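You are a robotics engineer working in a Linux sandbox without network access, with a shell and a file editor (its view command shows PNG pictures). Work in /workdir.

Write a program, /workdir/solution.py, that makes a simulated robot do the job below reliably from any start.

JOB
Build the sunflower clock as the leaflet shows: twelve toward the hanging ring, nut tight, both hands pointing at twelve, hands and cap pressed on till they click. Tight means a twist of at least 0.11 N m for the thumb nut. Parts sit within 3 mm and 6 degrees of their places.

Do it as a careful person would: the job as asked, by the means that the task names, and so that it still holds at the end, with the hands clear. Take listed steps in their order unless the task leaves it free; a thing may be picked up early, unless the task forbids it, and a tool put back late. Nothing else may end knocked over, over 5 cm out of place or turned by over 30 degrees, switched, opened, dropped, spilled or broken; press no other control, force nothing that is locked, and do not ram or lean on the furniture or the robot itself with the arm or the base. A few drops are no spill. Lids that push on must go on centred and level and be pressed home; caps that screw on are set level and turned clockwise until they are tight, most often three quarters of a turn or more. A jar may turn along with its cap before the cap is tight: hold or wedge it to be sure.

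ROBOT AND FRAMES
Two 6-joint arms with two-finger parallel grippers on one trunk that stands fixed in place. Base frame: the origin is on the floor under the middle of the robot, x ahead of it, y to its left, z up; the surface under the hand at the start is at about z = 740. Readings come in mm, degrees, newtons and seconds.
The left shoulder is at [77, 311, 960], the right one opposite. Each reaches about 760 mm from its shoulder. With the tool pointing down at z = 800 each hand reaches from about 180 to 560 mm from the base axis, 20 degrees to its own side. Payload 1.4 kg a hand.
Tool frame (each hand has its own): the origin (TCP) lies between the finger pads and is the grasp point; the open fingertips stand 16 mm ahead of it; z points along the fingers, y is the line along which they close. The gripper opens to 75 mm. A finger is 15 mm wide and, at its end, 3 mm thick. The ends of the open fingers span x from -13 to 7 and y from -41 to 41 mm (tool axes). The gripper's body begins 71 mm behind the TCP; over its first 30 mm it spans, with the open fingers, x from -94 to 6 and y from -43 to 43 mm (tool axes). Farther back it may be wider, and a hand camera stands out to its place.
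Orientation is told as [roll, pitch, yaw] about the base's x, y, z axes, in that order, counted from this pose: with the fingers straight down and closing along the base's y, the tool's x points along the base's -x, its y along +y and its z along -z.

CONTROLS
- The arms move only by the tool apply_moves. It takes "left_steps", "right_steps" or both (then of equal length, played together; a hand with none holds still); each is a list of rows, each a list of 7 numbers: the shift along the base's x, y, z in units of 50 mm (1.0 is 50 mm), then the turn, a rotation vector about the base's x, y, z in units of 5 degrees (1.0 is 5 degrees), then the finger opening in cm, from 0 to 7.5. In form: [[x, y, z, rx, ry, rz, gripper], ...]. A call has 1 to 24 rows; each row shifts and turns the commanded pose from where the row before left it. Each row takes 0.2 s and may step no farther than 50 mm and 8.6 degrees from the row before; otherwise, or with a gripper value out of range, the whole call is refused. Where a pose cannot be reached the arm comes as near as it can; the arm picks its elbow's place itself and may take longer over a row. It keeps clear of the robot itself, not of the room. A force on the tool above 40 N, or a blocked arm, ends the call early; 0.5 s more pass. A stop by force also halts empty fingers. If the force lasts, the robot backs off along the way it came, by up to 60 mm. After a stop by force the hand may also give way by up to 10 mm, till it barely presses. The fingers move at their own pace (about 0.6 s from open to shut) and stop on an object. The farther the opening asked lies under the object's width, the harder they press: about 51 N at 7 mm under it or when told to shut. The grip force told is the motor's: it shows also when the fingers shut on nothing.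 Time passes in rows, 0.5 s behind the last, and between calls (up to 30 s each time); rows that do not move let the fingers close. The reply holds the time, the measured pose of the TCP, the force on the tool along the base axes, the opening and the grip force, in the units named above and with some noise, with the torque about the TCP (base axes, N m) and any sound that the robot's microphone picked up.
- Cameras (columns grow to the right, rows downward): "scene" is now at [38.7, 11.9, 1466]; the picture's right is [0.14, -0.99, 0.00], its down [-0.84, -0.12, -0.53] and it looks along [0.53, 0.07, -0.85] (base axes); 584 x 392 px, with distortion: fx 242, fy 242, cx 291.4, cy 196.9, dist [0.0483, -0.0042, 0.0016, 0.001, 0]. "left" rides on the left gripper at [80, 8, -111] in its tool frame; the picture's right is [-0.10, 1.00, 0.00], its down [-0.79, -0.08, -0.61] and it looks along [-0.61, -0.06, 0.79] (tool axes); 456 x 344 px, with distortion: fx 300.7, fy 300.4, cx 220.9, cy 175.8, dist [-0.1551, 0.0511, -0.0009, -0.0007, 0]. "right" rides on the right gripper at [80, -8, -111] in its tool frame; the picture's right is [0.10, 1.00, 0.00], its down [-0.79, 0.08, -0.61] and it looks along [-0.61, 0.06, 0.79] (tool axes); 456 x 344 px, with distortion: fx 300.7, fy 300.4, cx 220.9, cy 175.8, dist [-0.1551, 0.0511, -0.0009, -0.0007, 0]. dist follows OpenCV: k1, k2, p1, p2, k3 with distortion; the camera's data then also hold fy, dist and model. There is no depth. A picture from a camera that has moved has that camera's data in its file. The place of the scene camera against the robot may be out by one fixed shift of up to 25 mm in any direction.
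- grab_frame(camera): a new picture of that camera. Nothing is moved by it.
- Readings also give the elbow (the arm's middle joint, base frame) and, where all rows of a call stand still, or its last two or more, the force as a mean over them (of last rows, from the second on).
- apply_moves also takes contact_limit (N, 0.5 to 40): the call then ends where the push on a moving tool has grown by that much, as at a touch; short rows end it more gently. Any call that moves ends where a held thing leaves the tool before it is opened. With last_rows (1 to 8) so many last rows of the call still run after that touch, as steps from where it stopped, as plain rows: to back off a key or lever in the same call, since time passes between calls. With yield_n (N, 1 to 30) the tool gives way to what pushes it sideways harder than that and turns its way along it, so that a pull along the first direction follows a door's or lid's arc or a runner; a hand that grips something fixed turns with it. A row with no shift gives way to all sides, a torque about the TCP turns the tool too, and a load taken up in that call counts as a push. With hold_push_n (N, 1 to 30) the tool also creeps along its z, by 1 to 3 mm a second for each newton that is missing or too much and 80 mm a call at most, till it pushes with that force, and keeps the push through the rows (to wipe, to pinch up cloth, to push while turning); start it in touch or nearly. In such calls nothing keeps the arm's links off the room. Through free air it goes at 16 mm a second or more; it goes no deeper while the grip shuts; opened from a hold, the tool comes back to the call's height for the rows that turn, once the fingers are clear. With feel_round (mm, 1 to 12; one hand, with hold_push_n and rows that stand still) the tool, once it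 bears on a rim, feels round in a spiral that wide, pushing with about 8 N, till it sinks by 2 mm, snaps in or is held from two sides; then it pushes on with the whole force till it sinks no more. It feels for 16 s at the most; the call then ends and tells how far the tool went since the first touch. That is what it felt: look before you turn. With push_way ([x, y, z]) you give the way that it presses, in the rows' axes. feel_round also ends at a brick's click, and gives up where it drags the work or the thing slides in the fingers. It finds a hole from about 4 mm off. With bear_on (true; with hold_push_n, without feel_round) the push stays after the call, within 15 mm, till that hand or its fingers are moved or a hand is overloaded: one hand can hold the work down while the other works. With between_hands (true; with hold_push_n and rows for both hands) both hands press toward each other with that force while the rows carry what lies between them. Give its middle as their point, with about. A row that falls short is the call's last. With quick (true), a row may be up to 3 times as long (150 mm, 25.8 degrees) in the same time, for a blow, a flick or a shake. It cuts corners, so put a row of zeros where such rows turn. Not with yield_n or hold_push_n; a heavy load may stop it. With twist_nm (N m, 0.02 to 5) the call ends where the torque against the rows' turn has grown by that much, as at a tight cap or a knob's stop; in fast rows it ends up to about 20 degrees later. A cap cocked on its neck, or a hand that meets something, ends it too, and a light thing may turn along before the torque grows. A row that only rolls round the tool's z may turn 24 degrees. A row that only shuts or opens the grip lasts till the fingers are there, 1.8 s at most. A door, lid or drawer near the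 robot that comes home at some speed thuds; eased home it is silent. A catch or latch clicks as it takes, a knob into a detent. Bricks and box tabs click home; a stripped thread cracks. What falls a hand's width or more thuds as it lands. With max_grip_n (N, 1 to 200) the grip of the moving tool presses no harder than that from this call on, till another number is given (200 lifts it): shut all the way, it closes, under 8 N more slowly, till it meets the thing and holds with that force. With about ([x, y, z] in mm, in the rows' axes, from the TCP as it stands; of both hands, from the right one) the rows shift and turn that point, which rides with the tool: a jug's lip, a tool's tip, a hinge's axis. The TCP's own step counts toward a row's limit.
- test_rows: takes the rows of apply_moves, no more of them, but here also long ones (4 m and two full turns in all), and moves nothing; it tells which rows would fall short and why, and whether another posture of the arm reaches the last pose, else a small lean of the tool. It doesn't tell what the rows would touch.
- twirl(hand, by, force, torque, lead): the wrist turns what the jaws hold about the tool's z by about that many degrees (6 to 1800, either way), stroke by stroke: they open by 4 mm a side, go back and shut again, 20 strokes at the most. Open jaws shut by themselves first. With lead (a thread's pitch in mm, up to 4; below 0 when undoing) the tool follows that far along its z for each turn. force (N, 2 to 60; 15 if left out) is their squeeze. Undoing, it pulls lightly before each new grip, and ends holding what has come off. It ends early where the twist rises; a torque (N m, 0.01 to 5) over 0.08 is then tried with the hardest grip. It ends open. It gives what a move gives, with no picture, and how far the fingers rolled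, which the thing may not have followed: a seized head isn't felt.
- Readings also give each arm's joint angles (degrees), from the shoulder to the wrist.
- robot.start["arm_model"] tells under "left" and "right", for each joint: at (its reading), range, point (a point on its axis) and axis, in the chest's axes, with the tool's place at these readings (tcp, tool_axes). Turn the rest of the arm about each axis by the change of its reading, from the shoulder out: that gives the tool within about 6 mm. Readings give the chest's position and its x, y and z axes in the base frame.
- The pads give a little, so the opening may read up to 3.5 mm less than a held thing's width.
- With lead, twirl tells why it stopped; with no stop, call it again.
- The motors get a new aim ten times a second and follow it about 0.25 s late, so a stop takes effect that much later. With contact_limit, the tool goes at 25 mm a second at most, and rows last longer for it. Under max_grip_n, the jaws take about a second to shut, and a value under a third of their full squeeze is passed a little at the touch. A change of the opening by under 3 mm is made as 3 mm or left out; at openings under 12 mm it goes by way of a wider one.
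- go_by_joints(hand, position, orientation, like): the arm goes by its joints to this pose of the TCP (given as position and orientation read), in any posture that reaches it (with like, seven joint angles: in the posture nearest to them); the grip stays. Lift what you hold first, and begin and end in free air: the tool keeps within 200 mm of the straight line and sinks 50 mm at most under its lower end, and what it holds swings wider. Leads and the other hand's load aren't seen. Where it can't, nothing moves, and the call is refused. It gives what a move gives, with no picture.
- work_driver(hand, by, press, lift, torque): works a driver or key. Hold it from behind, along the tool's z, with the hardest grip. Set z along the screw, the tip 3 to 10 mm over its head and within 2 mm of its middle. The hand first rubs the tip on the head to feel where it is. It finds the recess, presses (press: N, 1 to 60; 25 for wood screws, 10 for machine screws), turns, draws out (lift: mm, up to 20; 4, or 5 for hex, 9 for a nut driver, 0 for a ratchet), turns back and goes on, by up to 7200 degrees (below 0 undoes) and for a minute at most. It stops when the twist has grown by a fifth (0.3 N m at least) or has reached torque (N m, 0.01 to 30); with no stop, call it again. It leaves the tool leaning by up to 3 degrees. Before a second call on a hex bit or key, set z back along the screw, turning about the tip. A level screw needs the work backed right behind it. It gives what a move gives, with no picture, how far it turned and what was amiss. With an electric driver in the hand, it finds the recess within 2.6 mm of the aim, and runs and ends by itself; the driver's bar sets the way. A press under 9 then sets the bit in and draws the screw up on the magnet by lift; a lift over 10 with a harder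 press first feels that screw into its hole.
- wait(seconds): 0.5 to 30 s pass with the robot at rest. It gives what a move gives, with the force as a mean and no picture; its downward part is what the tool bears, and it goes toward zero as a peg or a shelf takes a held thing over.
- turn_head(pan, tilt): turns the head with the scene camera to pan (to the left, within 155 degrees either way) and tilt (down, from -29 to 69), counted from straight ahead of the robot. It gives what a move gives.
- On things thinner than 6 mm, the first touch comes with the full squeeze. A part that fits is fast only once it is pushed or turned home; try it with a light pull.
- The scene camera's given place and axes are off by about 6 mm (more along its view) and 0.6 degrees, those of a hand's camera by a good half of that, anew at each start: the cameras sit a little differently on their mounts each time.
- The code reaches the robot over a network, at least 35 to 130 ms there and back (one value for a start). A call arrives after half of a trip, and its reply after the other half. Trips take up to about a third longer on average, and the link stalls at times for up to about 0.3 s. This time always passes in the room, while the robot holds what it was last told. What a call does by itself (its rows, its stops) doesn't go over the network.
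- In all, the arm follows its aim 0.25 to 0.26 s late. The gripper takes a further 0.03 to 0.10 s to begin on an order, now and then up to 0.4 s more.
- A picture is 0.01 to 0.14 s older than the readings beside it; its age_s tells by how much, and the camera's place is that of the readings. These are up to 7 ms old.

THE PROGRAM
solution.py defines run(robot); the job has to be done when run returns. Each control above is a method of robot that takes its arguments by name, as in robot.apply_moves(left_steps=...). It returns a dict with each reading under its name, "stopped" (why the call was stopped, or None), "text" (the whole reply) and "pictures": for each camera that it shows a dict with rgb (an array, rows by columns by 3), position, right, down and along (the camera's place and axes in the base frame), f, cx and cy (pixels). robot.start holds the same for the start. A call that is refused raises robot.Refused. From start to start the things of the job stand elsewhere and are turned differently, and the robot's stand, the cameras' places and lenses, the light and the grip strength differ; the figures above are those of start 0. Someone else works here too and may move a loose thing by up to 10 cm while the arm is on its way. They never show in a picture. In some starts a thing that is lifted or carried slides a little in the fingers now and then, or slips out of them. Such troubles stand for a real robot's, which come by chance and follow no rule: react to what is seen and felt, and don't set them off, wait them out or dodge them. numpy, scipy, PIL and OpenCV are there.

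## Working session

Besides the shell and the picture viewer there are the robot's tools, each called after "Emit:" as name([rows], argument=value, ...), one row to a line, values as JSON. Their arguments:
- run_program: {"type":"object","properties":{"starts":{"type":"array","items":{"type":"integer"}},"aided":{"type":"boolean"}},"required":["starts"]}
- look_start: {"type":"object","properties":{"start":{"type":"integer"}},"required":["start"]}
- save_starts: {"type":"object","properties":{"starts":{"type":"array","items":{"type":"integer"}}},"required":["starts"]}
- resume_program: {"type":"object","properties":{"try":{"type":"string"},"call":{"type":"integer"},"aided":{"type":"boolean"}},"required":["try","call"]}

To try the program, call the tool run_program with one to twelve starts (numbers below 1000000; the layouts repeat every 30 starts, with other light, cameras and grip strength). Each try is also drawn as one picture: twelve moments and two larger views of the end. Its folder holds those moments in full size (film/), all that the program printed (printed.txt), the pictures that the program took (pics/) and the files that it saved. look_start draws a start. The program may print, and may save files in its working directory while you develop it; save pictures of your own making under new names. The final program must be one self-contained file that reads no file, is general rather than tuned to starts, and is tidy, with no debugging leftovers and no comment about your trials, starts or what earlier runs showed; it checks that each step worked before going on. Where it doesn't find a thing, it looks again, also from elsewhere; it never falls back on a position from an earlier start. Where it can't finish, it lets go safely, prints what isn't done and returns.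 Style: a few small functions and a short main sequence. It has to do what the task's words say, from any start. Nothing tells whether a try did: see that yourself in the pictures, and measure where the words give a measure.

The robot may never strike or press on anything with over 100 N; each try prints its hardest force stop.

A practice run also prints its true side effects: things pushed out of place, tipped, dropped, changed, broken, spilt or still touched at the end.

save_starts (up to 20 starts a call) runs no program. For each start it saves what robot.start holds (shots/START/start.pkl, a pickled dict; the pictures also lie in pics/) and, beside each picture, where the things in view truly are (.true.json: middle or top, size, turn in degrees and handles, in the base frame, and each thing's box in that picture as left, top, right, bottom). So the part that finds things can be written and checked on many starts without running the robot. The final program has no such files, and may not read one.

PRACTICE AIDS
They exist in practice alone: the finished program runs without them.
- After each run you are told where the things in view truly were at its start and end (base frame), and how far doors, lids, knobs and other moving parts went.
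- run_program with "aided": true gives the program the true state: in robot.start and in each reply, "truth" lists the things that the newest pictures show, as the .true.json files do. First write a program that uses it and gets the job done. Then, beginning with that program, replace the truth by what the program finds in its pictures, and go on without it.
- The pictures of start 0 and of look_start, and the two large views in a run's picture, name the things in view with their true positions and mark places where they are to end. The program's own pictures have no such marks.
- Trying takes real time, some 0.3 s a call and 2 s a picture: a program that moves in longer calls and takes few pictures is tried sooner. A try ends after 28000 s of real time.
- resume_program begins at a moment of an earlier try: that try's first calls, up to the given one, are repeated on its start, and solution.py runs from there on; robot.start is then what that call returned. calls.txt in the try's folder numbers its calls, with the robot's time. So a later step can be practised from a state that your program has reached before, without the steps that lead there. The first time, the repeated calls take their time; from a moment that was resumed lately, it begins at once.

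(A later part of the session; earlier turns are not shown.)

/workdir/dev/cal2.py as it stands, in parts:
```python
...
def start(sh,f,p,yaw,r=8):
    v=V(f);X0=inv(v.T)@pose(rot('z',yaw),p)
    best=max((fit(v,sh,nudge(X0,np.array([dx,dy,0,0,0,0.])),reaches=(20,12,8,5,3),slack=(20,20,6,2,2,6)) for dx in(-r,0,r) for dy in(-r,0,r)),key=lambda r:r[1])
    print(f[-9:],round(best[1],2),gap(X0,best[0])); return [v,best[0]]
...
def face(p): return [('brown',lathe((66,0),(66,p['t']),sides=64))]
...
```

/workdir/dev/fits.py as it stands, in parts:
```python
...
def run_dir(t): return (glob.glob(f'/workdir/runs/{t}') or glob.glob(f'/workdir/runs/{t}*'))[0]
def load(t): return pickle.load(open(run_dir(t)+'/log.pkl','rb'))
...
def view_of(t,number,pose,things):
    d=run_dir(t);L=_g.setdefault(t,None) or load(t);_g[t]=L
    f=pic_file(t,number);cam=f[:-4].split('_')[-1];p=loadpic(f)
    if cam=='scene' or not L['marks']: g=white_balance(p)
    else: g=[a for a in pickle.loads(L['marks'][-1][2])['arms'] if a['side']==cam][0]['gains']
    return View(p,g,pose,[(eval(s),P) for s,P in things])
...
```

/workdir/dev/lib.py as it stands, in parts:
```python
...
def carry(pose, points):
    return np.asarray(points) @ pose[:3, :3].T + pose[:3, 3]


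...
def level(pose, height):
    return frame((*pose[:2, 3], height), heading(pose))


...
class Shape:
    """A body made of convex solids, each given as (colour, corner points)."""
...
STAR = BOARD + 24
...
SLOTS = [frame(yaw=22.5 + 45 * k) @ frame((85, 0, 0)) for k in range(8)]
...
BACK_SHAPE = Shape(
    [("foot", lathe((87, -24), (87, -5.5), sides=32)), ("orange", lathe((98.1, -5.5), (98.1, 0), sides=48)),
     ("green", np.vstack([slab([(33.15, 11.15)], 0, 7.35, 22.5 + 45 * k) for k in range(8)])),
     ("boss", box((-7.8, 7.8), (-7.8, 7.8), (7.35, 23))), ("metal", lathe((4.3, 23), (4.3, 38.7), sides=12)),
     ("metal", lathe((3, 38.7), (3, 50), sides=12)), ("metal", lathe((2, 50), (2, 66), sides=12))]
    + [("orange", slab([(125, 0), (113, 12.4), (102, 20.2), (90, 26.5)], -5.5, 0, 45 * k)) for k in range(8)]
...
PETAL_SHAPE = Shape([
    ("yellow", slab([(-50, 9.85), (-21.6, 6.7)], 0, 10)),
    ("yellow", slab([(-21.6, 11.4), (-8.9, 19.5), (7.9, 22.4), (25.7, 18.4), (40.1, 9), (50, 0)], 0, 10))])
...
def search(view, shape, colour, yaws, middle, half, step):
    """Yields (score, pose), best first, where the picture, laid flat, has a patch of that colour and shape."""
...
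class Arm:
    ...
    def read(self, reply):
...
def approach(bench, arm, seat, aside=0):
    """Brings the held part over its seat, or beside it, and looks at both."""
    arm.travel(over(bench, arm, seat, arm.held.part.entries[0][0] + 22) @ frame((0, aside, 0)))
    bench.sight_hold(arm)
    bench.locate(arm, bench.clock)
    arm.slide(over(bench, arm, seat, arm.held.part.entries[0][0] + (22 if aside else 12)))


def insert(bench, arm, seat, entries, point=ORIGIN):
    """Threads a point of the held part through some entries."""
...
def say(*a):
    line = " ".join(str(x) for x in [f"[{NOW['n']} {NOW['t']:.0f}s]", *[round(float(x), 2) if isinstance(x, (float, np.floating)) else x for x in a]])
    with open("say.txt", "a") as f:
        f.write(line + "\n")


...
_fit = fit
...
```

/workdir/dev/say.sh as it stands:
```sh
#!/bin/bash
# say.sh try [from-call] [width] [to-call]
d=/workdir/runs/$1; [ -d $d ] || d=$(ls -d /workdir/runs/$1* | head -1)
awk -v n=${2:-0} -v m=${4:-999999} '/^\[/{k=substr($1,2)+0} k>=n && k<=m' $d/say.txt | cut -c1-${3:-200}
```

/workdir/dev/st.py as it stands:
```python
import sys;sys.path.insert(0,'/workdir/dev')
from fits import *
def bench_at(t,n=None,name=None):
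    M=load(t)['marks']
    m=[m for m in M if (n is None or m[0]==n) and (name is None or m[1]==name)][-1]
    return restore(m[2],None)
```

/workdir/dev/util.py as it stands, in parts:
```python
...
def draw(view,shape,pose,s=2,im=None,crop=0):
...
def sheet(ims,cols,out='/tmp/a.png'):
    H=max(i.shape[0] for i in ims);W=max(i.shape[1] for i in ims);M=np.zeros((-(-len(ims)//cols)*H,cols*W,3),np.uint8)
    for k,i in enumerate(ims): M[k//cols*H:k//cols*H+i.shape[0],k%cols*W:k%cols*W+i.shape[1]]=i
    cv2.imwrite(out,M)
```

View /tmp/b.png

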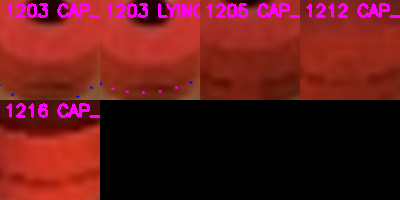

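View /tmp/a.png

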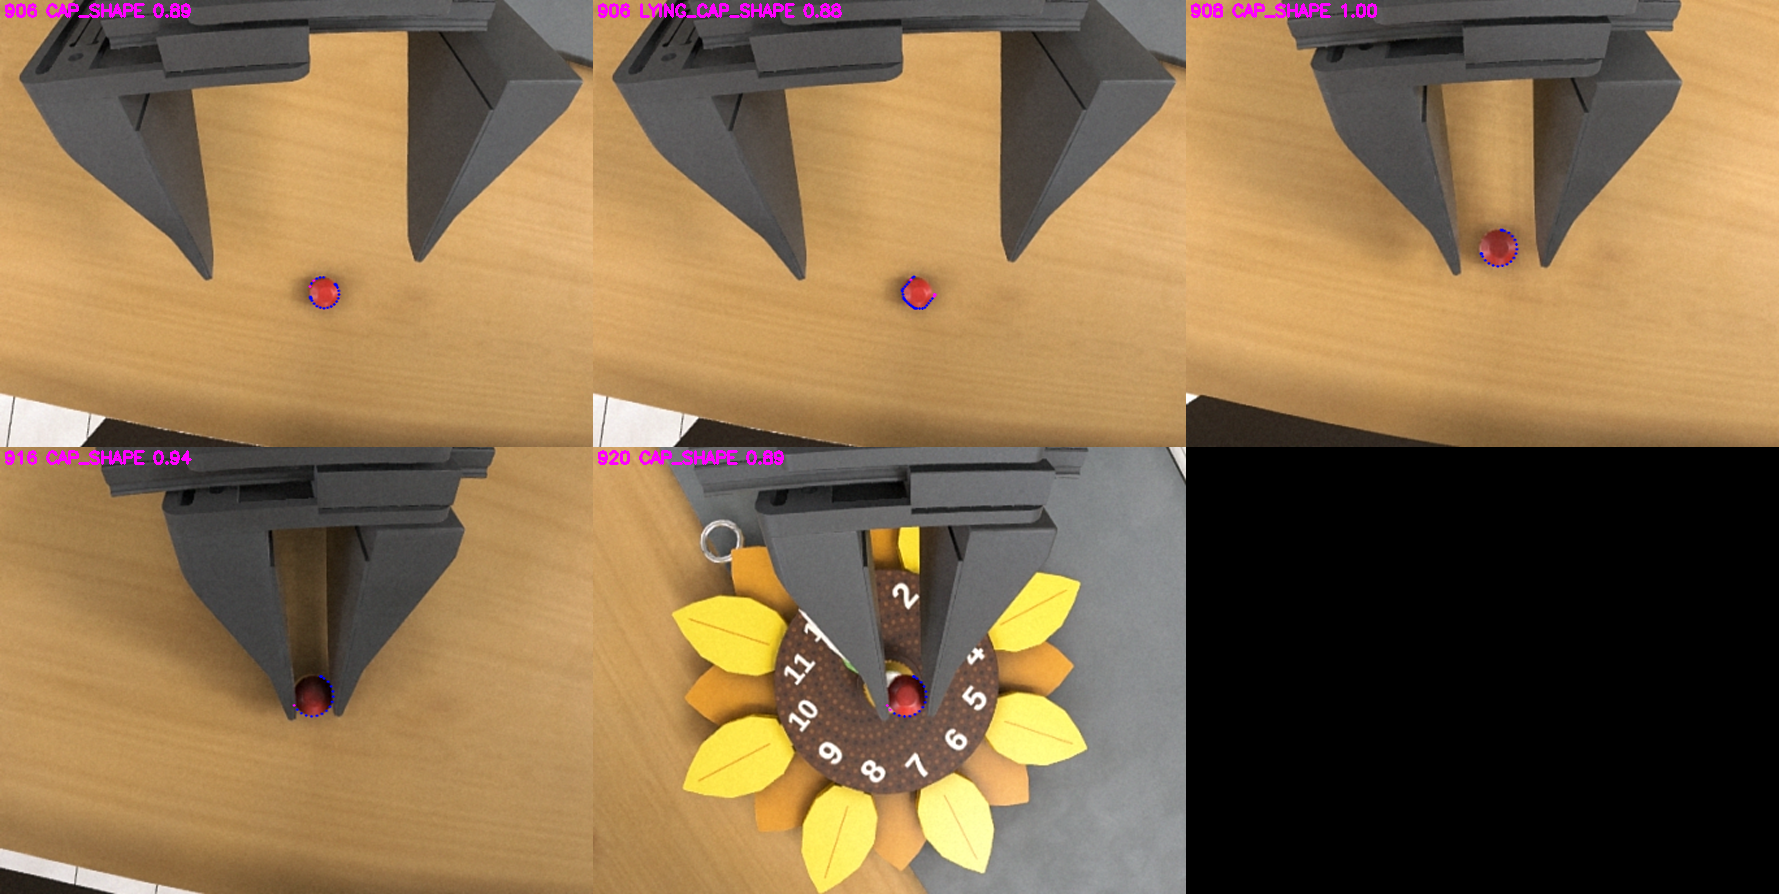

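```bash
cd /workdir/dev && python3 - <<'E'
from st import *
L=load('035_start17')['log']
for l in L:
    if 905<=l[0]<=917 and l[1]!='grab_frame': print(l[0],l[1],l[3]['left_joint angles'],l[3]['left_position'],l[3]['left_elbow'],l[4][0][0].round(1), [x for x in l[3]['text'].split('\n') if not x.startswith(('left_','right_','chest','head','t:'))])
import pickle
s=pickle.load(open('/workdir/shots/17/start.pkl','rb'))
for j in s['arm_model']['left']['joints'] if 'joints' in s['arm_model']['left'] else s['arm_model']['left'].items(): print(j)
E
python3 fits.py 035_start21 1203-1216 shape=CAP s=6 cols=5 crop=200
```

```text
905 go_by_joints [-17.5, 43.3, 0.0, 104.0, 70.7, 91.0, -2.9] [250.3, 365.2, 815.7] [252.1, 360.1, 1151.9] [ 16.9  44.2 104.5  69.8   1.6  -2. ] []
907 apply_moves [-16.3, 45.2, 0.0, 113.1, 59.1, 90.0, -1.8] [225.4, 349.8, 776.4] [259.1, 358.0, 1146.1] [ 15.8  45.9 113.6  58.2  -0.7  -0.9] ["left joints allow a turn about the tool's z of: [120.0, -120.0]"]
909 apply_moves [-16.5, 49.6, 0.0, 111.7, 56.9, 89.9, -1.6] [225.6, 349.9, 756.5] [272.1, 363.2, 1131.0] [ 16.3  52.7 113.2  49.2  -1.1  -0.9] ["left joints allow a turn about the tool's z of: [120.0, -120.0]"]
910 apply_moves [-16.5, 50.0, 0.0, 111.3, 57.8, 89.9, -1.5] [224.8, 349.8, 758.3] [273.0, 363.1, 1130.1] [ 16.5  52.7 111.7  54.1  -1.5  -0.9] ["left joints allow a turn about the tool's z of: [120.0, -120.0]"]
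911 apply_moves [-16.6, 50.0, 0.0, 111.2, 57.8, 89.9, -1.5] [224.8, 349.9, 758.3] [273.0, 363.1, 1130.1] [ 16.5  52.7 111.3  54.7  -1.6  -0.9] ["left joints allow a turn about the tool's z of: [120.0, -120.0]"]
912 apply_moves [-16.6, 50.0, 0.0, 111.2, 57.9, 89.9, -1.4] [224.8, 349.9, 758.4] [273.0, 363.1, 1130.1] [ 16.6  52.7 111.2  54.8  -1.6  -0.9] ["left joints allow a turn about the tool's z of: [120.0, -120.0]"]
913 apply_moves [-16.6, 50.1, 0.0, 111.1, 57.9, 89.9, -1.4] [225.0, 349.7, 758.5] [273.1, 363.0, 1129.0] [ 16.6  52.7 111.2  54.8  -1.6  -0.9] ["left joints allow a turn about the tool's z of: [120.0, -120.0]"]
914 apply_moves [-16.4, 50.8, 0.0, 110.2, 59.0, 89.9, -1.2] [225.5, 349.3, 759.3] [275.0, 363.2, 1127.1] [ 16.6  55.5 111.1  53.2  -1.2  -0.9] ["left joints allow a turn about the tool's z of: [120.0, -120.0]"]
915 apply_moves [-16.4, 50.9, 0.0, 110.1, 59.2, 90.2, -0.8] [225.0, 350.0, 759.3] [276.1, 364.1, 1127.1] [ 16.6  55.5 111.1  53.2  -1.2  -0.9] ["left joints allow a turn about the tool's z of: [120.0, -120.0]"]
917 apply_moves [-16.5, 47.8, 0.0, 111.0, 60.9, 89.5, -0.8] [226.1, 348.3, 773.5] [266.9, 361.0, 1137.0] [ 16.6  46.3 111.4  62.   -1.2  -0.9] ["left joints allow a turn about the tool's z of: [120.0, -120.0]"]
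('at', [-33.26, 5.84, 0.0, 100.8, 73.61, 90.1, -32.42])
('range', [[-148.0, 173.0], [-88.0, 118.0], [0.0, 0.0], [2.0, 175.0], [-88.0, 88.0], [2.0, 178.0], [-118.0, 118.0]])
('point', [[60.0, 300.0, -40.9], [76.7, 310.9, 0.0], [76.7, 310.9, 0.0], [99.2, 325.7, 262.6], [309.9, 463.9, 249.9], [342.6, 485.4, 175.8], [309.4, 463.7, 140.6]])
('axis', [[0.0, 0.0, -1.0], [-0.5485, 0.8362, 0.0], [0.0, 0.0, 0.0], [-0.5485, 0.8362, 0.0], [-0.5485, 0.8362, 0.0], [0.8362, 0.5485, -0.0044], [0.0046, 0.001, 1.0]])
('slides', [False, False, False, False, False, False, False])
('tcp', [264.8, 462.9, 9.8])
('tool_axes', [[-0.9999, -0.0147, 0.0046], [-0.0147, 0.9999, -0.0009], [-0.0046, -0.001, -1.0]])
5
```

View /tmp/a.png

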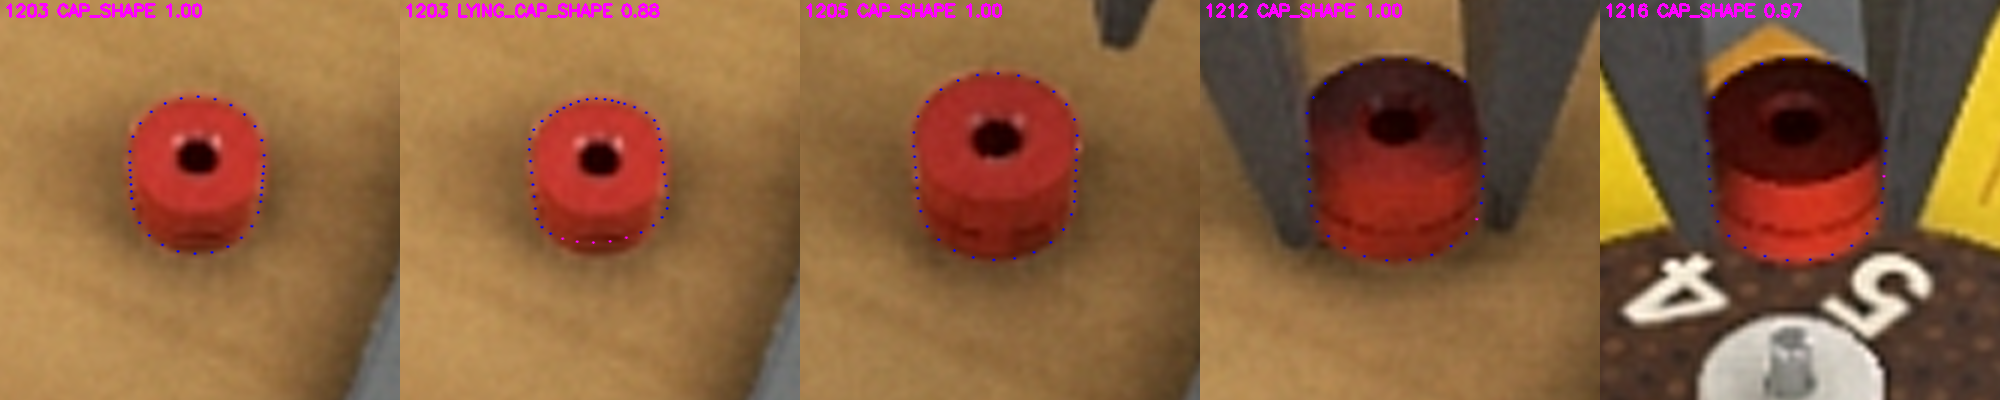

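```bash
cd /workdir/dev && for s in 1 3 6 20; do n=$(grep "press_on  cap" ../runs/035_start$s/say.txt | tail -1 | tr -d '[' | cut -d' ' -f1); echo "== $s"; ./say.sh 035_start$s $n 150 | grep -v "clock \|errors\|sight\|poke" | sed -n '/\] approach/,$p' | cut -c1-150 | tail -16; done
```

```text
== 1
[1052 1236s]      edge [ 0.6  -1.24  0.  ] -0.0 z 65.5 sh 0.9 lag [ 0.   1.5 -0.2 -0.9 -0.8  0.5] F [-7.4  6.   0.3]
[1054 1237s]      edge [ 0.78 -1.09  0.  ] -0.0 z 65.3 sh 0.89 lag [ 0.1  1.4 -0.1 -1.1 -1.   0.5] F [-8.6  6.1  0.7]
[1056 1238s]      edge [ 0.66 -0.9   0.  ] -0.0 z 65.58 sh 0.91 lag [ 0.1  1.4 -0.1 -0.9 -1.   0.5] F [0.6 0.3 2.7]
[1058 1240s]      edge [-0.83  0.72  0.  ] -0.0 z 64.54 sh 0.9 lag [ 0.1  1.3 -0.3  0.9 -0.9  0.4] F [ 3.2 -2.1  2.1]
[1060 1241s]      edge [-0.17  0.17 -2.  ] -0.0 z 63.73 sh 0.89 lag [ 0.   1.5 -0.2 -0.7 -0.8  0.4] F [-1.4  1.2  1.2]
[1061 1241s]   lower -> True
[1062 1242s]    push 4 False z 60.8 lag [ 0.   2.2  1.1  0.5 -0.   0. ] F [ 2.9 -1.6  7.2]
[1063 1243s]    push 8 False z 59.64 lag [ 0.1  3.5  2.8  0.2  0.  -0.1] F [ 1.7 -0.3 11.3]
[1064 1244s]    push 12 False z 58.46 lag [ 0.1  4.9  3.5  0.4  0.1 -0.1] F [ 5.9 -3.4 17.8]
[1065 1245s]    push 16 False z 56.75 lag [ 0.   6.5  3.5  1.   0.2 -0.1] F [ 3.9 -2.5 20. ]
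[1066 1246s]    >> apply_moves heard: snap
[1066 1246s]    push 20 True z 54.08 lag [ 0.1  7.7  4.3  1.   0.3 -0.1] F [ 3.9 -3.2 24.9]
[1067 1248s]    push 0 True z 60.89 lag [-0.1  0.8  0.1 -0.  -0.1  0. ] F [ 3.4 -2.2  3.8]
[1067 1248s] mount  L [  -0.    0.   59. -150.]
[1070 1251s] free_hand  L
[1074 1259s] free_hand  R
== 3
[1125 1395s]      edge [ 0.3  -0.43 -2.  ] 0.0 z 63.54 sh 0.78 lag [-0.1  1.1  0.1 -0.9 -0.6  0.6] F [-5.2  5.3  0.9]
[1127 1396s]      edge [ 1.17 -1.05 -2.  ] 0.0 z 63.54 sh 0.76 lag [-0.   1.3  0.1 -1.4 -0.6  0.6] F [-2.8  2.7  2.5]
[1129 1397s]      edge [ 1.13 -0.91 -2.  ] 0.0 z 63.44 sh 0.8 lag [-0.1  1.6 -0.1 -1.6 -0.6  0.7] F [-8.3  5.3  1.5]
[1131 1398s]      edge [ 1.14 -0.6  -2.  ] 0.0 z 63.36 sh 0.77 lag [-0.1  1.8  0.  -1.5  0.4  0.7] F [-9.2  5.9  1. ]
[1133 1400s]      edge [ 1.05 -0.16 -2.  ] 0.0 z 63.26 sh 0.75 lag [-0.   2.   0.2 -1.6  0.6  0.7] F [-8.4  6.4  2.6]
[1135 1401s]      edge [ 0.84 -0.17 -2.  ] 0.0 z 63.05 sh 0.76 lag [-0.1  2.2  0.2 -1.5  0.7  0.7] F [-4.3  3.   3.6]
[1137 1402s]      edge [ 0.49  0.04 -2.  ] 0.0 z 58.84 sh 0.78 lag [-0.1  1.9  0.  -0.7  0.7  0.7] F [-7.1  4.5  2.8]
[1138 1402s]   lower -> True
[1139 1403s]    push 4 False z 58.23 lag [ 0.   2.4  1.8 -0.   0.1  0.1] F [-0.1 -0.4  6.7]
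[1140 1405s]    push 8 False z 57.12 lag [ 0.   4.1  1.9  0.5  0.1 -0. ] F [ 1.1 -1.6 13.4]
[1141 1406s]    >> apply_moves heard: snap
[1141 1406s]    push 12 True z 55.42 lag [-0.   5.2  2.9  0.4  0.1 -0.1] F [ 4.  -3.  17.2]
[1142 1407s]    push 0 True z 58.58 lag [-0.1  0.6 -0.3  0.1 -0.   0. ] F [-2.2  2.2  0.1]
[1142 1407s] mount  L [  0.   0.  59. 150.]
[1145 1410s] free_hand  L
[1149 1418s] free_hand  R
== 6
[903 1206s]      edge [ 2.02 -1.02  0.  ] -0.0 z 66.08 sh 1.0 lag [-0.   1.1  0.2 -2.2  1.2 -0.6] F [-1.7  0.4  2.7]
[905 1207s]      edge [ 1.77 -1.02 -2.  ] -0.0 z 66.09 sh 0.99 lag [ 0.1  1.4  0.3 -1.5  0.9 -0.6] F [-0.4 -1.2  2.7]
[907 1208s]      edge [-1.8   0.53 -2.  ] -0.0 z 65.67 sh 0.99 lag [ 0.1  1.6 -0.   0.6 -0.6 -0.6] F [-3.6  2.6  1.6]
[909 1210s]      edge [-1.76  0.4  -2.  ] -0.0 z 65.46 sh 0.98 lag [-0.   1.8  0.   0.9 -0.8 -0.6] F [-0.7  0.4  2. ]
[911 1211s]      edge [-1.47  0.55 -2.  ] -0.0 z 61.65 sh 0.99 lag [ 0.   1.5  0.3  0.6 -0.7 -0.5] F [-8.   5.8  0.4]
[912 1211s]   lower -> True
[913 1212s]    push 4 False z 61.06 lag [-0.   2.3  1.6 -0.   0.1 -0.2] F [ 2.5 -1.8  9.2]
[914 1213s]    push 8 False z 60.07 lag [ 0.1  3.7  2.5 -0.1  0.1 -0.1] F [-2.6  2.5  8.9]
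[915 1214s]    push 12 False z 58.97 lag [ 0.1  5.   3.2 -0.3  0.3 -0.2] F [-1.8  1.1 13.9]
[916 1216s]    push 16 False z 58.27 lag [ 0.   6.5  3.5 -0.   0.4 -0.3] F [-2.9  0.9 18.4]
[917 1216s]    >> apply_moves heard: snap
[917 1216s]    push 20 True z 55.38 lag [ 0.   7.6  4.3 -0.2  0.4 -0.3] F [ 1.  -0.9 23.2]
[918 1219s]    push 0 True z 61.06 lag [ 0.   0.5  0.4 -0.1  0.1 -0. ] F [-1.9  0.8  2.6]
[918 1219s] mount  L [   0.    0.   59. -150.]
[921 1222s] free_hand  L
[925 1230s] free_hand  R
== 20
[1068 1344s]      edge [-2.83  1.64  0.  ] 0.0 z 67.11 sh 0.89 lag [-0.   1.5 -0.4  1.1 -0.5 -0.7] F [-4.   2.8  0.5]
[1070 1345s]      edge [-0.2  -0.01 -2.  ] 0.0 z 65.16 sh 0.85 lag [ 0.   1.5 -0.4 -1.  -0.6 -0.6] F [-7.8  6.  -0.5]
[1072 1346s]      edge [ 1.29 -1.08  0.  ] 0.0 z 65.24 sh 0.89 lag [ 0.   1.4 -0.2 -1.3 -0.6 -0.6] F [-3.   2.2  1.9]
[1074 1348s]      edge [ 1.07 -0.9   0.  ] 0.0 z 64.93 sh 0.87 lag [ 0.   1.4 -0.4 -0.9 -0.6 -0.6] F [-8.6  7.   1.2]
[1076 1349s]      edge [-1.81  1.14 -2.  ] 0.0 z 64.0 sh 0.91 lag [-0.1  1.5 -0.2  0.7 -0.5 -0.5] F [-4.   3.2  1.2]
[1078 1350s]      edge [-0.9   0.99 -2.  ] 0.0 z 61.36 sh 0.91 lag [-0.   1.5 -0.3  0.8  0.4 -0.5] F [-5.8  3.7 -0.8]
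[1079 1350s]   lower -> True
[1080 1351s]    push 4 False z 59.69 lag [ 0.   2.6  1.2  0.4  0.1 -0.1] F [-0.2  0.8  5.5]
[1081 1352s]    push 8 False z 58.33 lag [-0.1  3.9  2.2  0.4  0.2 -0.1] F [ 0.2 -0.1 10.1]
[1082 1353s]    push 12 False z 57.25 lag [ 0.   5.3  3.   0.7  0.2 -0.1] F [ 2.5 -1.9 16. ]
[1083 1354s]    >> apply_moves heard: snap
[1083 1354s]    push 16 True z 55.44 lag [ 0.   6.6  3.5  1.1  0.2 -0.1] F [ 1.7 -1.1 19.3]
[1084 1355s]    push 0 True z 60.03 lag [-0.1  0.6  0.  -0.2 -0.1 -0. ] F [-4.4  3.6 -1.2]
[1084 1355s] mount  L [  0.   0.  59. 150.]
[1087 1358s] free_hand  L
[1091 1366s] free_hand  R
```

```bash
cd /workdir/dev && for s in 3 4 6 29; do echo "== $s"; grep -B4 -A1 "was stopped" ../runs/035_start$s/say.txt | cut -c1-230; done
```

```text
== 3
[525 694s]      edge [-2.98  0.7  -1.24] 0.0 z 69.86 sh 0.81 lag [ 0.1  1.   0.1  0.3  1.3 -0.6] F [-4.4 -2.  -1.8]
[526 695s]      edge [ -0.52   1.06 -17.7 ] 0.0 z 53.21 sh 0.81 lag [ 0.1  1.   0.  -1.3  1.3 -0.6] F [-3.9 -1.5  0.7]
[527 696s]      edge [  0.65   0.92 -21.06] 0.0 z 49.66 sh 0.81 lag [ 0.   2.8  0.3 -2.5  0.8 -0.4] F [-7.3 -5.3  7.1]
[528 697s]    >> apply_moves stopped in row 2 (right hand): the force on the tool passed its limit at 40 N (the readings are from after the stop); the commanded pose is now the measured one
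[528 697s]   MISSED in edge the right arm was stopped: stopped in row 2 (right hand): the force on the tool passed its limit at 40 N (the readings are from after the stop); the commanded pose is now the measured one
[528 697s] free_hand  L
== 4
[151 217s]   -> move L tool[237.4 185.3 756.1  44. ] lean 37 to[475.  274.2 749.   90. ]
[151 217s] lift  petal[ 235.1  183.1  742.  -136. ] L [ 237.4  185.3  756.1 -136. ]
[153 219s]   sight petal[ 235.   182.9  741.3 -136. ] 0.99
[154 220s]    >> apply_moves stopped in row 2 (left hand): the force on the tool passed its limit at 41 N (the readings are from after the stop); the commanded pose is now the measured one
[154 220s]   MISSED in edge the left arm was stopped: stopped in row 2 (left hand): the force on the tool passed its limit at 41 N (the readings are from after the stop); the commanded pose is now the measured one
[154 220s] free_hand  L
== 6
[40 58s]   -> move L tool[270.  181.4 755.3 -29.2] lean 16 to[250.  156.2 740.  -60. ]
[40 58s] lift  cap[264.5 184.5 739.3 -29.2] L [270.  181.4 755.3 150.8]
[42 61s]   sight cap[263.9 182.1 739.4 -29.2] 0.96
[43 62s]    >> apply_moves stopped in row 2 (left hand): the force on the tool passed its limit at 40 N (the readings are from after the stop); the commanded pose is now the measured one
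[43 62s]   MISSED in edge the left arm was stopped: stopped in row 2 (left hand): the force on the tool passed its limit at 40 N (the readings are from after the stop); the commanded pose is now the measured one
[43 62s] free_hand  L
== 29
[192 254s]   -> move L tool[246.9 325.4 757.9  27.1] lean 28 to[445. 331. 749. -90.]
[192 254s] lift  petal[231.5 317.6 742.8  27. ] L [ 246.9  325.4  757.9 -152.9]
[194 256s]   sight petal[232.2 316.6 742.2  27.2] 1.0
[195 257s]    >> apply_moves stopped in row 2 (left hand): the force on the tool passed its limit at 40 N (the readings are from after the stop); the commanded pose is now the measured one
[195 257s]   MISSED in edge the left arm was stopped: stopped in row 2 (left hand): the force on the tool passed its limit at 40 N (the readings are from after the stop); the commanded pose is now the measured one
[195 257s] free_hand  L
```

```bash
cd /workdir/dev && ./say.sh 035_start3 500 200 575 | grep -v errors
```

```text
[500 656s] mount  L [78.5 32.5  0.  22.5]
[503 659s]   clock [452.5  12.4 775.2 168. ] d [ 0.2  0.5  2.1 -0.   0.3 -0. ] tilt 0.21 share 0.89 true [439.0, 17.0, 794.0] 77.0 tilt 0
[503 659s]   misfit petal [-0.2  0.5  0.3  0.  -0.2 -0.2] 0.6 0.29 share 1.0 TRUE [-1.1  0.5  0. ] yaw -0 tilt 0
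[503 659s] set_face 
[503 659s] centre_clock 
[503 659s] fetch  face[ 627.6 -140.5  750.4   88.2] [452.5  12.5 785.2 168. ]
[508 670s]   located face[ 629.5 -146.3  745.8   88.2] tilt 0.75 true [627.0, -144.0, 758.0] -2.0 tilt 0
[508 670s]   -> set R tool[ 622.5 -147.7  767.6   13.7] lean 33 to[452.5  12.5 785.2 168. ]
[508 670s] lift  face[ 629.5 -146.3  745.8   88.2] R [ 622.5 -147.7  767.6 -166.3]
[510 673s]   sight face[ 629.3 -146.6  745.7   88.4] 0.99
[511 674s]      edge [  0.63   0.25 -20.73] 0.0 z -17.5 sh 0.99 lag [-0.   1.3  0.2 -1.4 -0.7  0.5] F [-2.3  0.   2.6]
[512 675s]      edge [2.42 0.16 0.  ] 0.0 z -16.22 sh 0.99 lag [-0.   1.3  0.  -1.1 -0.7  0.5] F [-1.8 -0.9  1.2]
[513 676s]      edge [-1.18 -0.95  0.  ] 0.0 z -16.55 sh 0.99 lag [-0.   1.2  0.1  0.6 -0.8  0.5] F [-5.2 -1.2  1.9]
[514 677s]      edge [-0.86 -0.82  0.  ] 0.0 z -16.64 sh 0.99 lag [ 0.1  1.2 -0.   0.9 -1.   0.5] F [-4.1 -1.2  1.7]
[515 678s]      edge [-1.17 -0.32  0.  ] 0.0 z -16.64 sh 0.99 lag [-0.   1.2 -0.1  1.1 -0.8  0.5] F [-1.3  0.1  0.9]
[516 679s]      edge [-0.   -0.   -7.38] 0.0 z -19.08 sh 0.99 lag [ 0.   1.6 -0.  -1.  -0.7  0.5] F [-3.7 -0.9  2.7]
[517 680s]   picked at [ 0.7 -2.9  8. ] w 34.2 F [-8.6 -2.4  2.9]
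[518 680s]   hold [ 8.2  0.1 21. ] d [ 0.2 -0.5 -0.4  0.   0.   0.1] share 0.97 at [ 629.2 -146.8  745.8   88.6] tilt 0.87 true [627.0, -145.0, 758.0] -2.0 tilt 0
[519 682s] approach  R [ 0.  0. 10.  0.] -130
[522 688s]   hold [ 8.2  0.1 21.1] d [ 0.  -0.1 -0.  -0.1  0.   0. ] share 0.95 at [532.3 -11.5 872.4 167.6] tilt 4.29 true [528.0, -13.0, 882.0] 76.0 tilt 4
[522 688s]   clock [451.7  21.2 768.5 168.6] d [ 2.6 -8.4 -6.6  0.2  0.5  0.6] tilt 0.66 share 0.81 true [439.0, 17.0, 794.0] 77.0 tilt 0
[522 688s]   located clock back[450.5  21.6 770.2 168.5] tilt 0.33 true [439.0, 17.0, 794.0] 77.0 tilt 0
[524 693s]      edge [ -1.     2.8  -14.47] 0.0 z 70.39 sh 0.81 lag [ 0.1  0.8  0.1 -1.2  1.2 -0.6] F [-3.1 -2.4  0.9]
[525 694s]      edge [-2.98  0.7  -1.24] 0.0 z 69.86 sh 0.81 lag [ 0.1  1.   0.1  0.3  1.3 -0.6] F [-4.4 -2.  -1.8]
[526 695s]      edge [ -0.52   1.06 -17.7 ] 0.0 z 53.21 sh 0.81 lag [ 0.1  1.   0.  -1.3  1.3 -0.6] F [-3.9 -1.5  0.7]
[527 696s]      edge [  0.65   0.92 -21.06] 0.0 z 49.66 sh 0.81 lag [ 0.   2.8  0.3 -2.5  0.8 -0.4] F [-7.3 -5.3  7.1]
[528 697s]    >> apply_moves stopped in row 2 (right hand): the force on the tool passed its limit at 40 N (the readings are from after the stop); the commanded pose is now the measured one
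[528 697s]   MISSED in edge the right arm was stopped: stopped in row 2 (right hand): the force on the tool passed its limit at 40 N (the readings are from after the stop); the commanded pose is now t
[528 697s] free_hand  L
[530 700s] free_hand  R
[531 702s] set_down R [ 629.3 -146.6  745.7   88.4]
[539 717s] set_face 
[539 717s] centre_clock 
[539 717s] fetch  face[ 631.6 -142.8  747.2   88.9] [450.4  21.6 780.2 168.5]
[542 720s]   located face[ 631.6 -139.7  746.2   89.9] tilt 0.25 true [631.0, -142.0, 758.0] -1.0 tilt 0
[542 720s]   -> set R tool[ 624.8 -141.4  768.    15. ] lean 33 to[450.4  21.6 780.2 168.5]
[542 720s] lift  face[ 631.6 -139.7  746.2   89.9] R [ 624.8 -141.4  768.  -165. ]
[544 723s]   sight face[ 631.8 -139.8  746.7   89.9] 0.99
[545 724s]      edge [ -0.19  -0.91 -19.88] 0.0 z -17.52 sh 0.99 lag [-0.   1.1  0.3 -1.3 -0.4  0.6] F [-3.1 -1.2  2. ]
[546 725s]      edge [1.43 0.13 0.  ] 0.0 z -16.84 sh 0.99 lag [ 0.   1.1  0.1 -1.2 -0.6  0.6] F [-4.  -1.6  1.9]
[547 726s]      edge [-0.   -0.   -6.15] 0.0 z -18.04 sh 0.99 lag [ 0.   1.5  0.  -1.  -0.5  0.6] F [-4.8 -1.6  2.8]
[548 728s]   picked at [-0.1 -2.8  7.9] w 34.2 F [-9.8 -3.4  2.9]
[549 728s]   hold [ 7.9  0.1 21.1] d [-0.6 -0.6 -0.4  0.1  0.1  0.2] share 0.94 at [ 632.1 -140.7  746.8   90.1] tilt 0.46 true [631.0, -142.0, 758.0] -1.0 tilt 0
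[550 729s] approach  R [ 0.  0. 10.  0.] -130
[553 736s]   hold [ 7.9  0.1 21.2] d [ 0.  -0.1 -0.1 -0.1  0.   0. ] share 0.96 at [527.1   0.7 871.6 168.6] tilt 4.37 true [525.0, 0.0, 879.0] 77.0 tilt 4
[553 736s]   clock [451.3  16.4 771.7 168.6] d [-1.9  4.9  1.6 -0.4 -0.7  0.1] tilt 0.5 share 0.87 true [439.0, 17.0, 794.0] 77.0 tilt 0
[553 736s]   located clock back[451.7  16.5 771.9 168.6] tilt 0.36 true [439.0, 17.0, 794.0] 77.0 tilt 0
[555 741s]      edge [ -1.75   0.8  -14.33] 0.0 z 73.42 sh 0.87 lag [ 0.   1.2  0.  -1.2  1.3 -0.6] F [-1.4 -0.6  1.1]
[556 742s]      edge [-2.1   1.08 -2.5 ] 0.0 z 72.31 sh 0.87 lag [-0.1  1.4 -0.   0.5  1.6 -0.4] F [-1.9 -1.6  1.1]
[557 743s]      edge [ -0.16   0.18 -18.39] 0.0 z 53.32 sh 0.87 lag [ 0.   1.1  0.  -1.2  1.3 -0.4] F [-0.7 -1.1  1.6]
[558 744s]      edge [  1.28   0.37 -19.39] 0.0 z 34.85 sh 0.87 lag [ 0.   1.1  0.1 -1.5 -0.4 -0.4] F [-2.9 -1.5  0.7]
[559 745s]      edge [ 1.42  0.94 -0.93] 0.0 z 35.55 sh 0.87 lag [ 0.1  1.2 -0.  -1.3 -0.4 -0.4] F [-3.4 -1.3  1.2]
[559 745s] insert  R [ 0.  0. 10.  0.] ((13 0.50))
[561 746s]      edge [ 1.58  0.54 -7.56] -0.0 z 29.99 sh 0.84 lag [-0.   1.4  0.3 -1.1 -0.5 -0.4] F [ 0.5 -1.2  2.1]
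[563 747s]      edge [-0.29 -1.25 -4.23] -0.0 z 24.96 sh 0.84 lag [-0.1  1.4  0.1 -0.7 -0.7 -0.4] F [-1.  -1.7  0.8]
[565 748s]      edge [-0.04 -0.53  0.  ] -0.0 z 21.79 sh 0.79 lag [-0.1  1.2  0.3  0.4 -0.7 -0.4] F [1.9 1.  2.2]
[567 750s]      edge [0.89 0.45 0.  ] -0.0 z 21.6 sh 0.85 lag [-0.2  1.1  0.5 -1.4 -0.7 -0.4] F [-0.3 -0.2  1.6]
[569 751s]      edge [0.54 0.42 0.  ] -0.0 z 20.49 sh 0.84 lag [-0.1  1.   0.5 -1.4 -0.5 -0.3] F [-2.1 -1.5  1.2]
[571 752s]      edge [0.14 0.58 0.  ] -0.0 z 20.83 sh 0.79 lag [-0.1  1.   0.4 -1.2  0.9 -0.3] F [0.  0.5 1.8]
[573 753s]      edge [-0.6   0.01  0.  ] -0.0 z 20.63 sh 0.78 lag [-0.2  1.   0.5  0.3  1.  -0.3] F [1.2 0.6 0.3]
[575 754s]      edge [-0.53  0.12  0.  ] -0.0 z 20.12 sh 0.82 lag [-0.   0.9  0.5  0.3  1.  -0.3] F [-3.3 -1.1  0.9]
```

```bash
cd /workdir/dev && python3 fits.py 035_start3 522 553 shape=BACK s=2 cols=2; cat util.py | head -60
```

```text
2
import sys,json,pickle,cv2,numpy as np
sys.path.insert(0,'/workdir/dev')
np.set_printoptions(precision=2,suppress=True,linewidth=170)
def loadpic(path):
    d=json.load(open(path[:-4]+'.json')); d={k:(np.array(v) if isinstance(v,list) else v) for k,v in d.items()}
    d['rgb']=cv2.imread(path)[:,:,::-1].copy(); return d

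def draw(view,shape,pose,s=2,im=None,crop=0):
    import lib
    if im is None: im=cv2.resize((view.rgb[:,:,::-1]*255).astype(np.uint8),None,fx=s,fy=s,interpolation=cv2.INTER_CUBIC)
    m,c,px,n=lib.outline(view,shape,pose)
    if len(m):
        off,sure=lib.find_edges(view,c,px,n,2)
        for u,o,w in zip(px,off,sure):
            cv2.circle(im,tuple(np.int32(((u+.5)*s-.5)*16)),12,(255,0,0) if w>.2 and abs(o)<1 else (255,0,255),-1,cv2.LINE_AA,4)
    if crop:
        u=np.int32(view.project(pose[:3,3])*s);im=cv2.copyMakeBorder(im,crop,crop,crop,crop,0);u=np.clip(u,0,np.array(im.shape[1::-1])-2*crop);im=im[u[1]:u[1]+2*crop,u[0]:u[0]+2*crop]
    return im
def sheet(ims,cols,out='/tmp/a.png'):
    H=max(i.shape[0] for i in ims);W=max(i.shape[1] for i in ims);M=np.zeros((-(-len(ims)//cols)*H,cols*W,3),np.uint8)
    for k,i in enumerate(ims): M[k//cols*H:k//cols*H+i.shape[0],k%cols*W:k%cols*W+i.shape[1]]=i
    cv2.imwrite(out,M)
```

View /tmp/a.png

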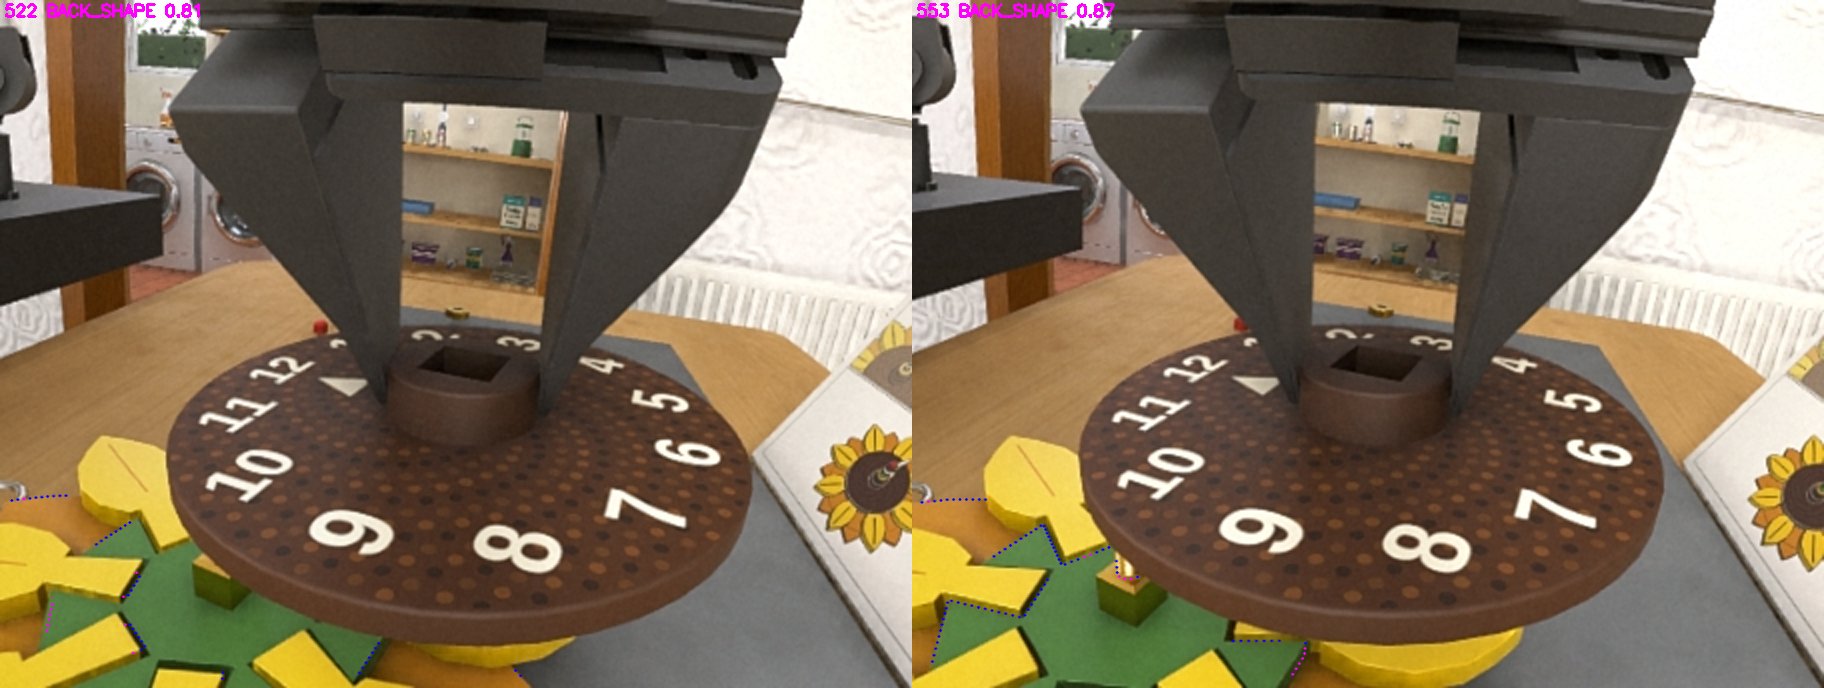

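```bash
cd /workdir/dev && python3 - <<'E'
import re,subprocess
from fits import *
ims=[]
for s in (1,6,17,20,21):
    t=f'035_start{s}';txt=open(run_dir(t)+'/say.txt').read()
    m=re.search(r'set_face.*?(-> set [^\n]*)\n[^\n]*lift  face.*?approach.*?\[(\d+) \d+s\]   (clock [^\n]*)',txt,re.S)
    print(s,m[1],m[3]);n=int(m[2])
    f=[f for f in load(t)['fits'] if f['n']==n and f['shape']=='BACK_SHAPE'][-1]
    v=view_of(t,*f['views'][0]);ims.append(draw(v,BACK_SHAPE,f['pose'],1.2)[::-1,::-1].copy())
sheet(ims,3)
E
```

```text
1 -> set R tool[ 623.3 -134.5  768.8    0.2] lean 33 to[453.4  14.3 785.  111.8] clock [454.   18.5 774.1 112.5] d [ 3.8 -2.1 -0.9 -0.2 -0.   0.8] tilt 0.24 share 0.92 true [449.0, 27.0, 794.0] 22.0 tilt 0
6 -> set R tool[ 623.1 -232.5  769.8  -14.3] lean 33 to[448.6  17.7 784.4 109.7] clock [450.1  18.3 774.2 111.3] d [ 0.1 -1.6 -0.2 -0.2  0.2  1.7] tilt 0.16 share 0.76 true [445.0, 30.0, 794.0] 19.0 tilt 0
17 -> set R tool[ 622.2 -171.8  768.8   46.7] lean 33 to[436.    8.1 785.2 110. ] clock [434.9   8.4 772.4 109.7] d [ 0.5  0.8 -2.9  0.3  0.5 -0.3] tilt 0.72 share 0.81 true [432.0, 19.0, 794.0] 20.0 tilt 0
20 -> set L tool[ 283.4 -140.7  764.2  -74.2] lean 10 to[449.   11.7 785.5 167.6] clock [449.2  14.5 772.4 167.5] d [ 0.4 -2.8 -3.1 -0.2 -0.2 -0.2] tilt 0.24 share 0.85 true [435.0, 17.0, 794.0] 77.0 tilt 0
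21 -> set R tool[ 624.2 -117.5  769.6   15.1] lean 33 to[454.4  18.6 784.4 111.4] clock [455.2  21.4 772.3 111.7] d [ 2.3 -1.8 -2.1 -0.3  0.3  0.3] tilt 0.44 share 0.77 true [450.0, 31.0, 794.0] 21.0 tilt 0
```

View /tmp/a.png

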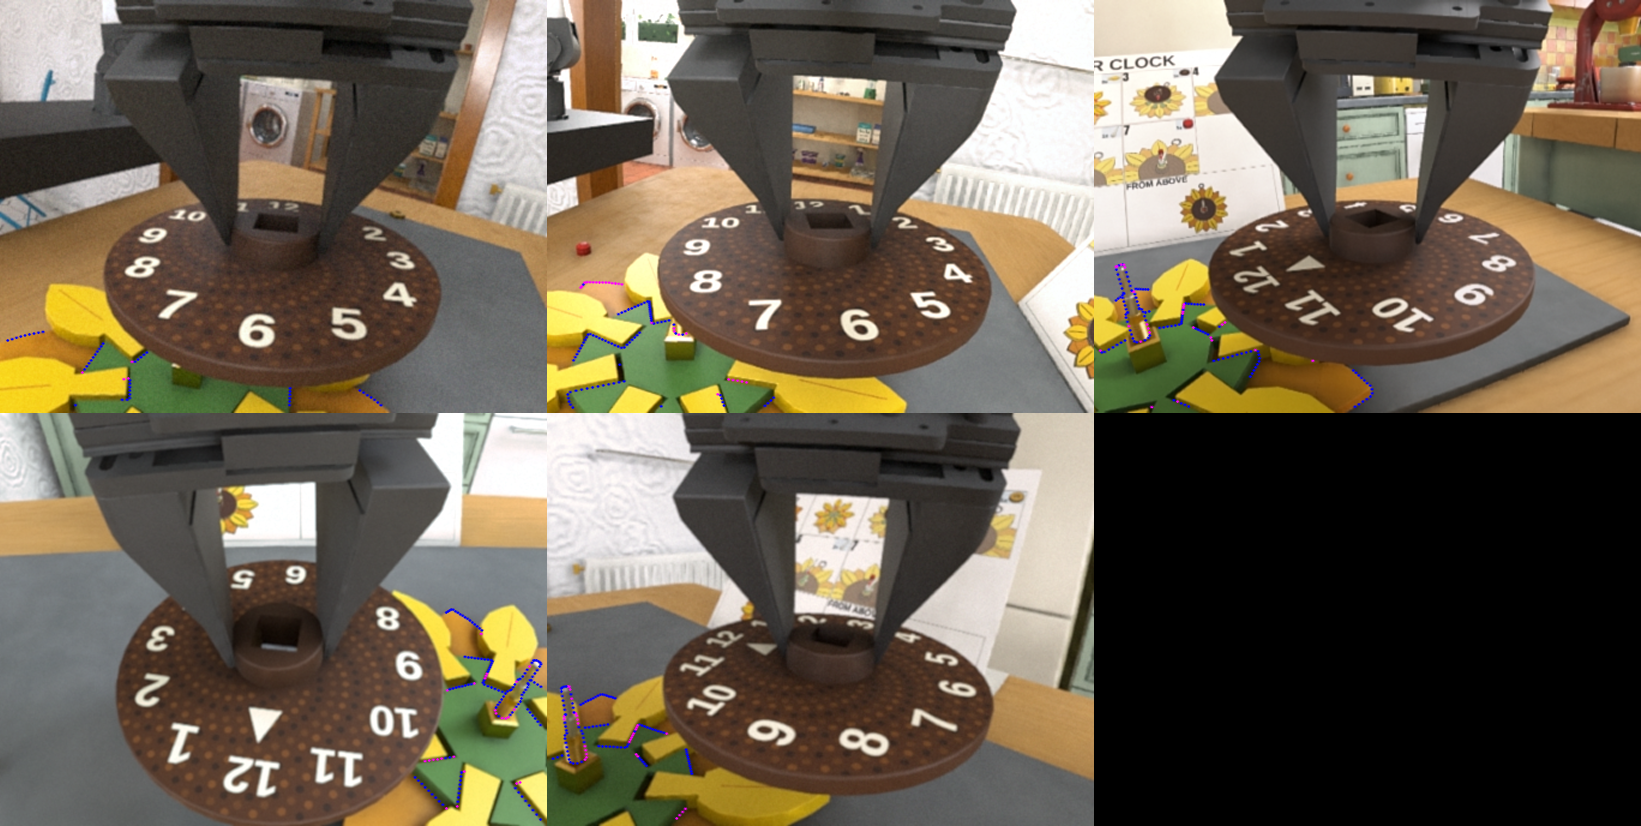

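```bash
cd /workdir/dev && python3 - <<'E'
import re
from fits import *
FLOWER=Shape(BACK_SHAPE.solids+[(c,carry(s,p)) for s in SLOTS for c,p in PETAL_SHAPE.solids],2.5)
for s,ns in ((1,None),(6,None),(17,None),(20,None),(21,None),(3,522),(3,553)):
    t=f'035_start{s}';txt=open(run_dir(t)+'/say.txt').read()
    m=re.search(r'set_face.*?lift  face.*?approach.*?\[(\d+) \d+s\]   (clock [^\n]*)',txt,re.S)
    n=ns or int(m[1])
    m=re.search(r'lift  face.*?insert.*?\[(\d+) \d+s\] mount',txt,re.S);e=int(m[1])
    F=load(t)['fits']
    ref=[f for f in F if f['n']<e and f['shape']=='BACK_SHAPE'][-4]['pose']
    f=[f for f in F if f['n']==n and f['shape']=='BACK_SHAPE'][0]
    v=view_of(t,*f['views'][0])
    out=[]
    for shape,slack in ((BACK_SHAPE,f['slack']),(BACK_SHAPE,(10,10,.4,.2,.2,10)),(FLOWER,f['slack']),(FLOWER,(10,10,1,.4,.4,10))):
        p,sh=lib._fit([v],shape,level(f['guess'],STAR),slack)
        out.append(f"{(p-ref)[:3,3]} {sh:.2f}")
    print(s,ref[:3,3],*out,sep=' | ')
E
```

```text
1 | [452.3  17.9 771.8] | [1.6 0.7 2.2] 0.92 | [0.8 1.6 1.3] 0.90 | [1.7 0.8 2.7] 0.85 | [1.5 1.1 2.3] 0.83
6 | [449.4  17.2 772. ] | [0.7 1.1 2.4] 0.77 | [-0.3  2.   1.1] 0.82 | [-0.1  1.5  1.2] 0.74 | [-0.1  1.4  1.3] 0.79
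17 | [437.    9.6 773.1] | [-1.8 -1.2 -1. ] 0.74 | [-2.9 -1.2 -0.3] 0.75 | [-2.1 -1.  -1. ] 0.73 | [-2.2 -1.1 -0.8] 0.72
20 | [449.1  12.3 773.3] | [ 0.3  2.1 -1.1] 0.83 | [-0.1  2.3 -0.3] 0.76 | [ 0.4  1.9 -1. ] 0.75 | [ 0.1  2.2 -0.6] 0.77
21 | [455.1  19.4 772. ] | [ 0.3  2.3 -0.1] 0.77 | [-0.2  0.8  0.9] 0.72 | [0.  1.4 0.2] 0.70 | [-0.2  0.7  0.8] 0.68
3 | [454.6  15.6 772.5] | [-3.   5.8 -4.3] 0.80 | [ 1.2 -0.9  0.5] 0.89 | [-0.1 -0.6 -0.9] 0.81 | [ 0.  -0.7 -0.6] 0.80
3 | [454.6  15.6 772.5] | [-3.2  0.7 -0.7] 0.87 | [-2.5 -0.4  0.5] 0.81 | [-2.7  0.4  0.5] 0.78 | [-3.1  0.8 -0.3] 0.75
```

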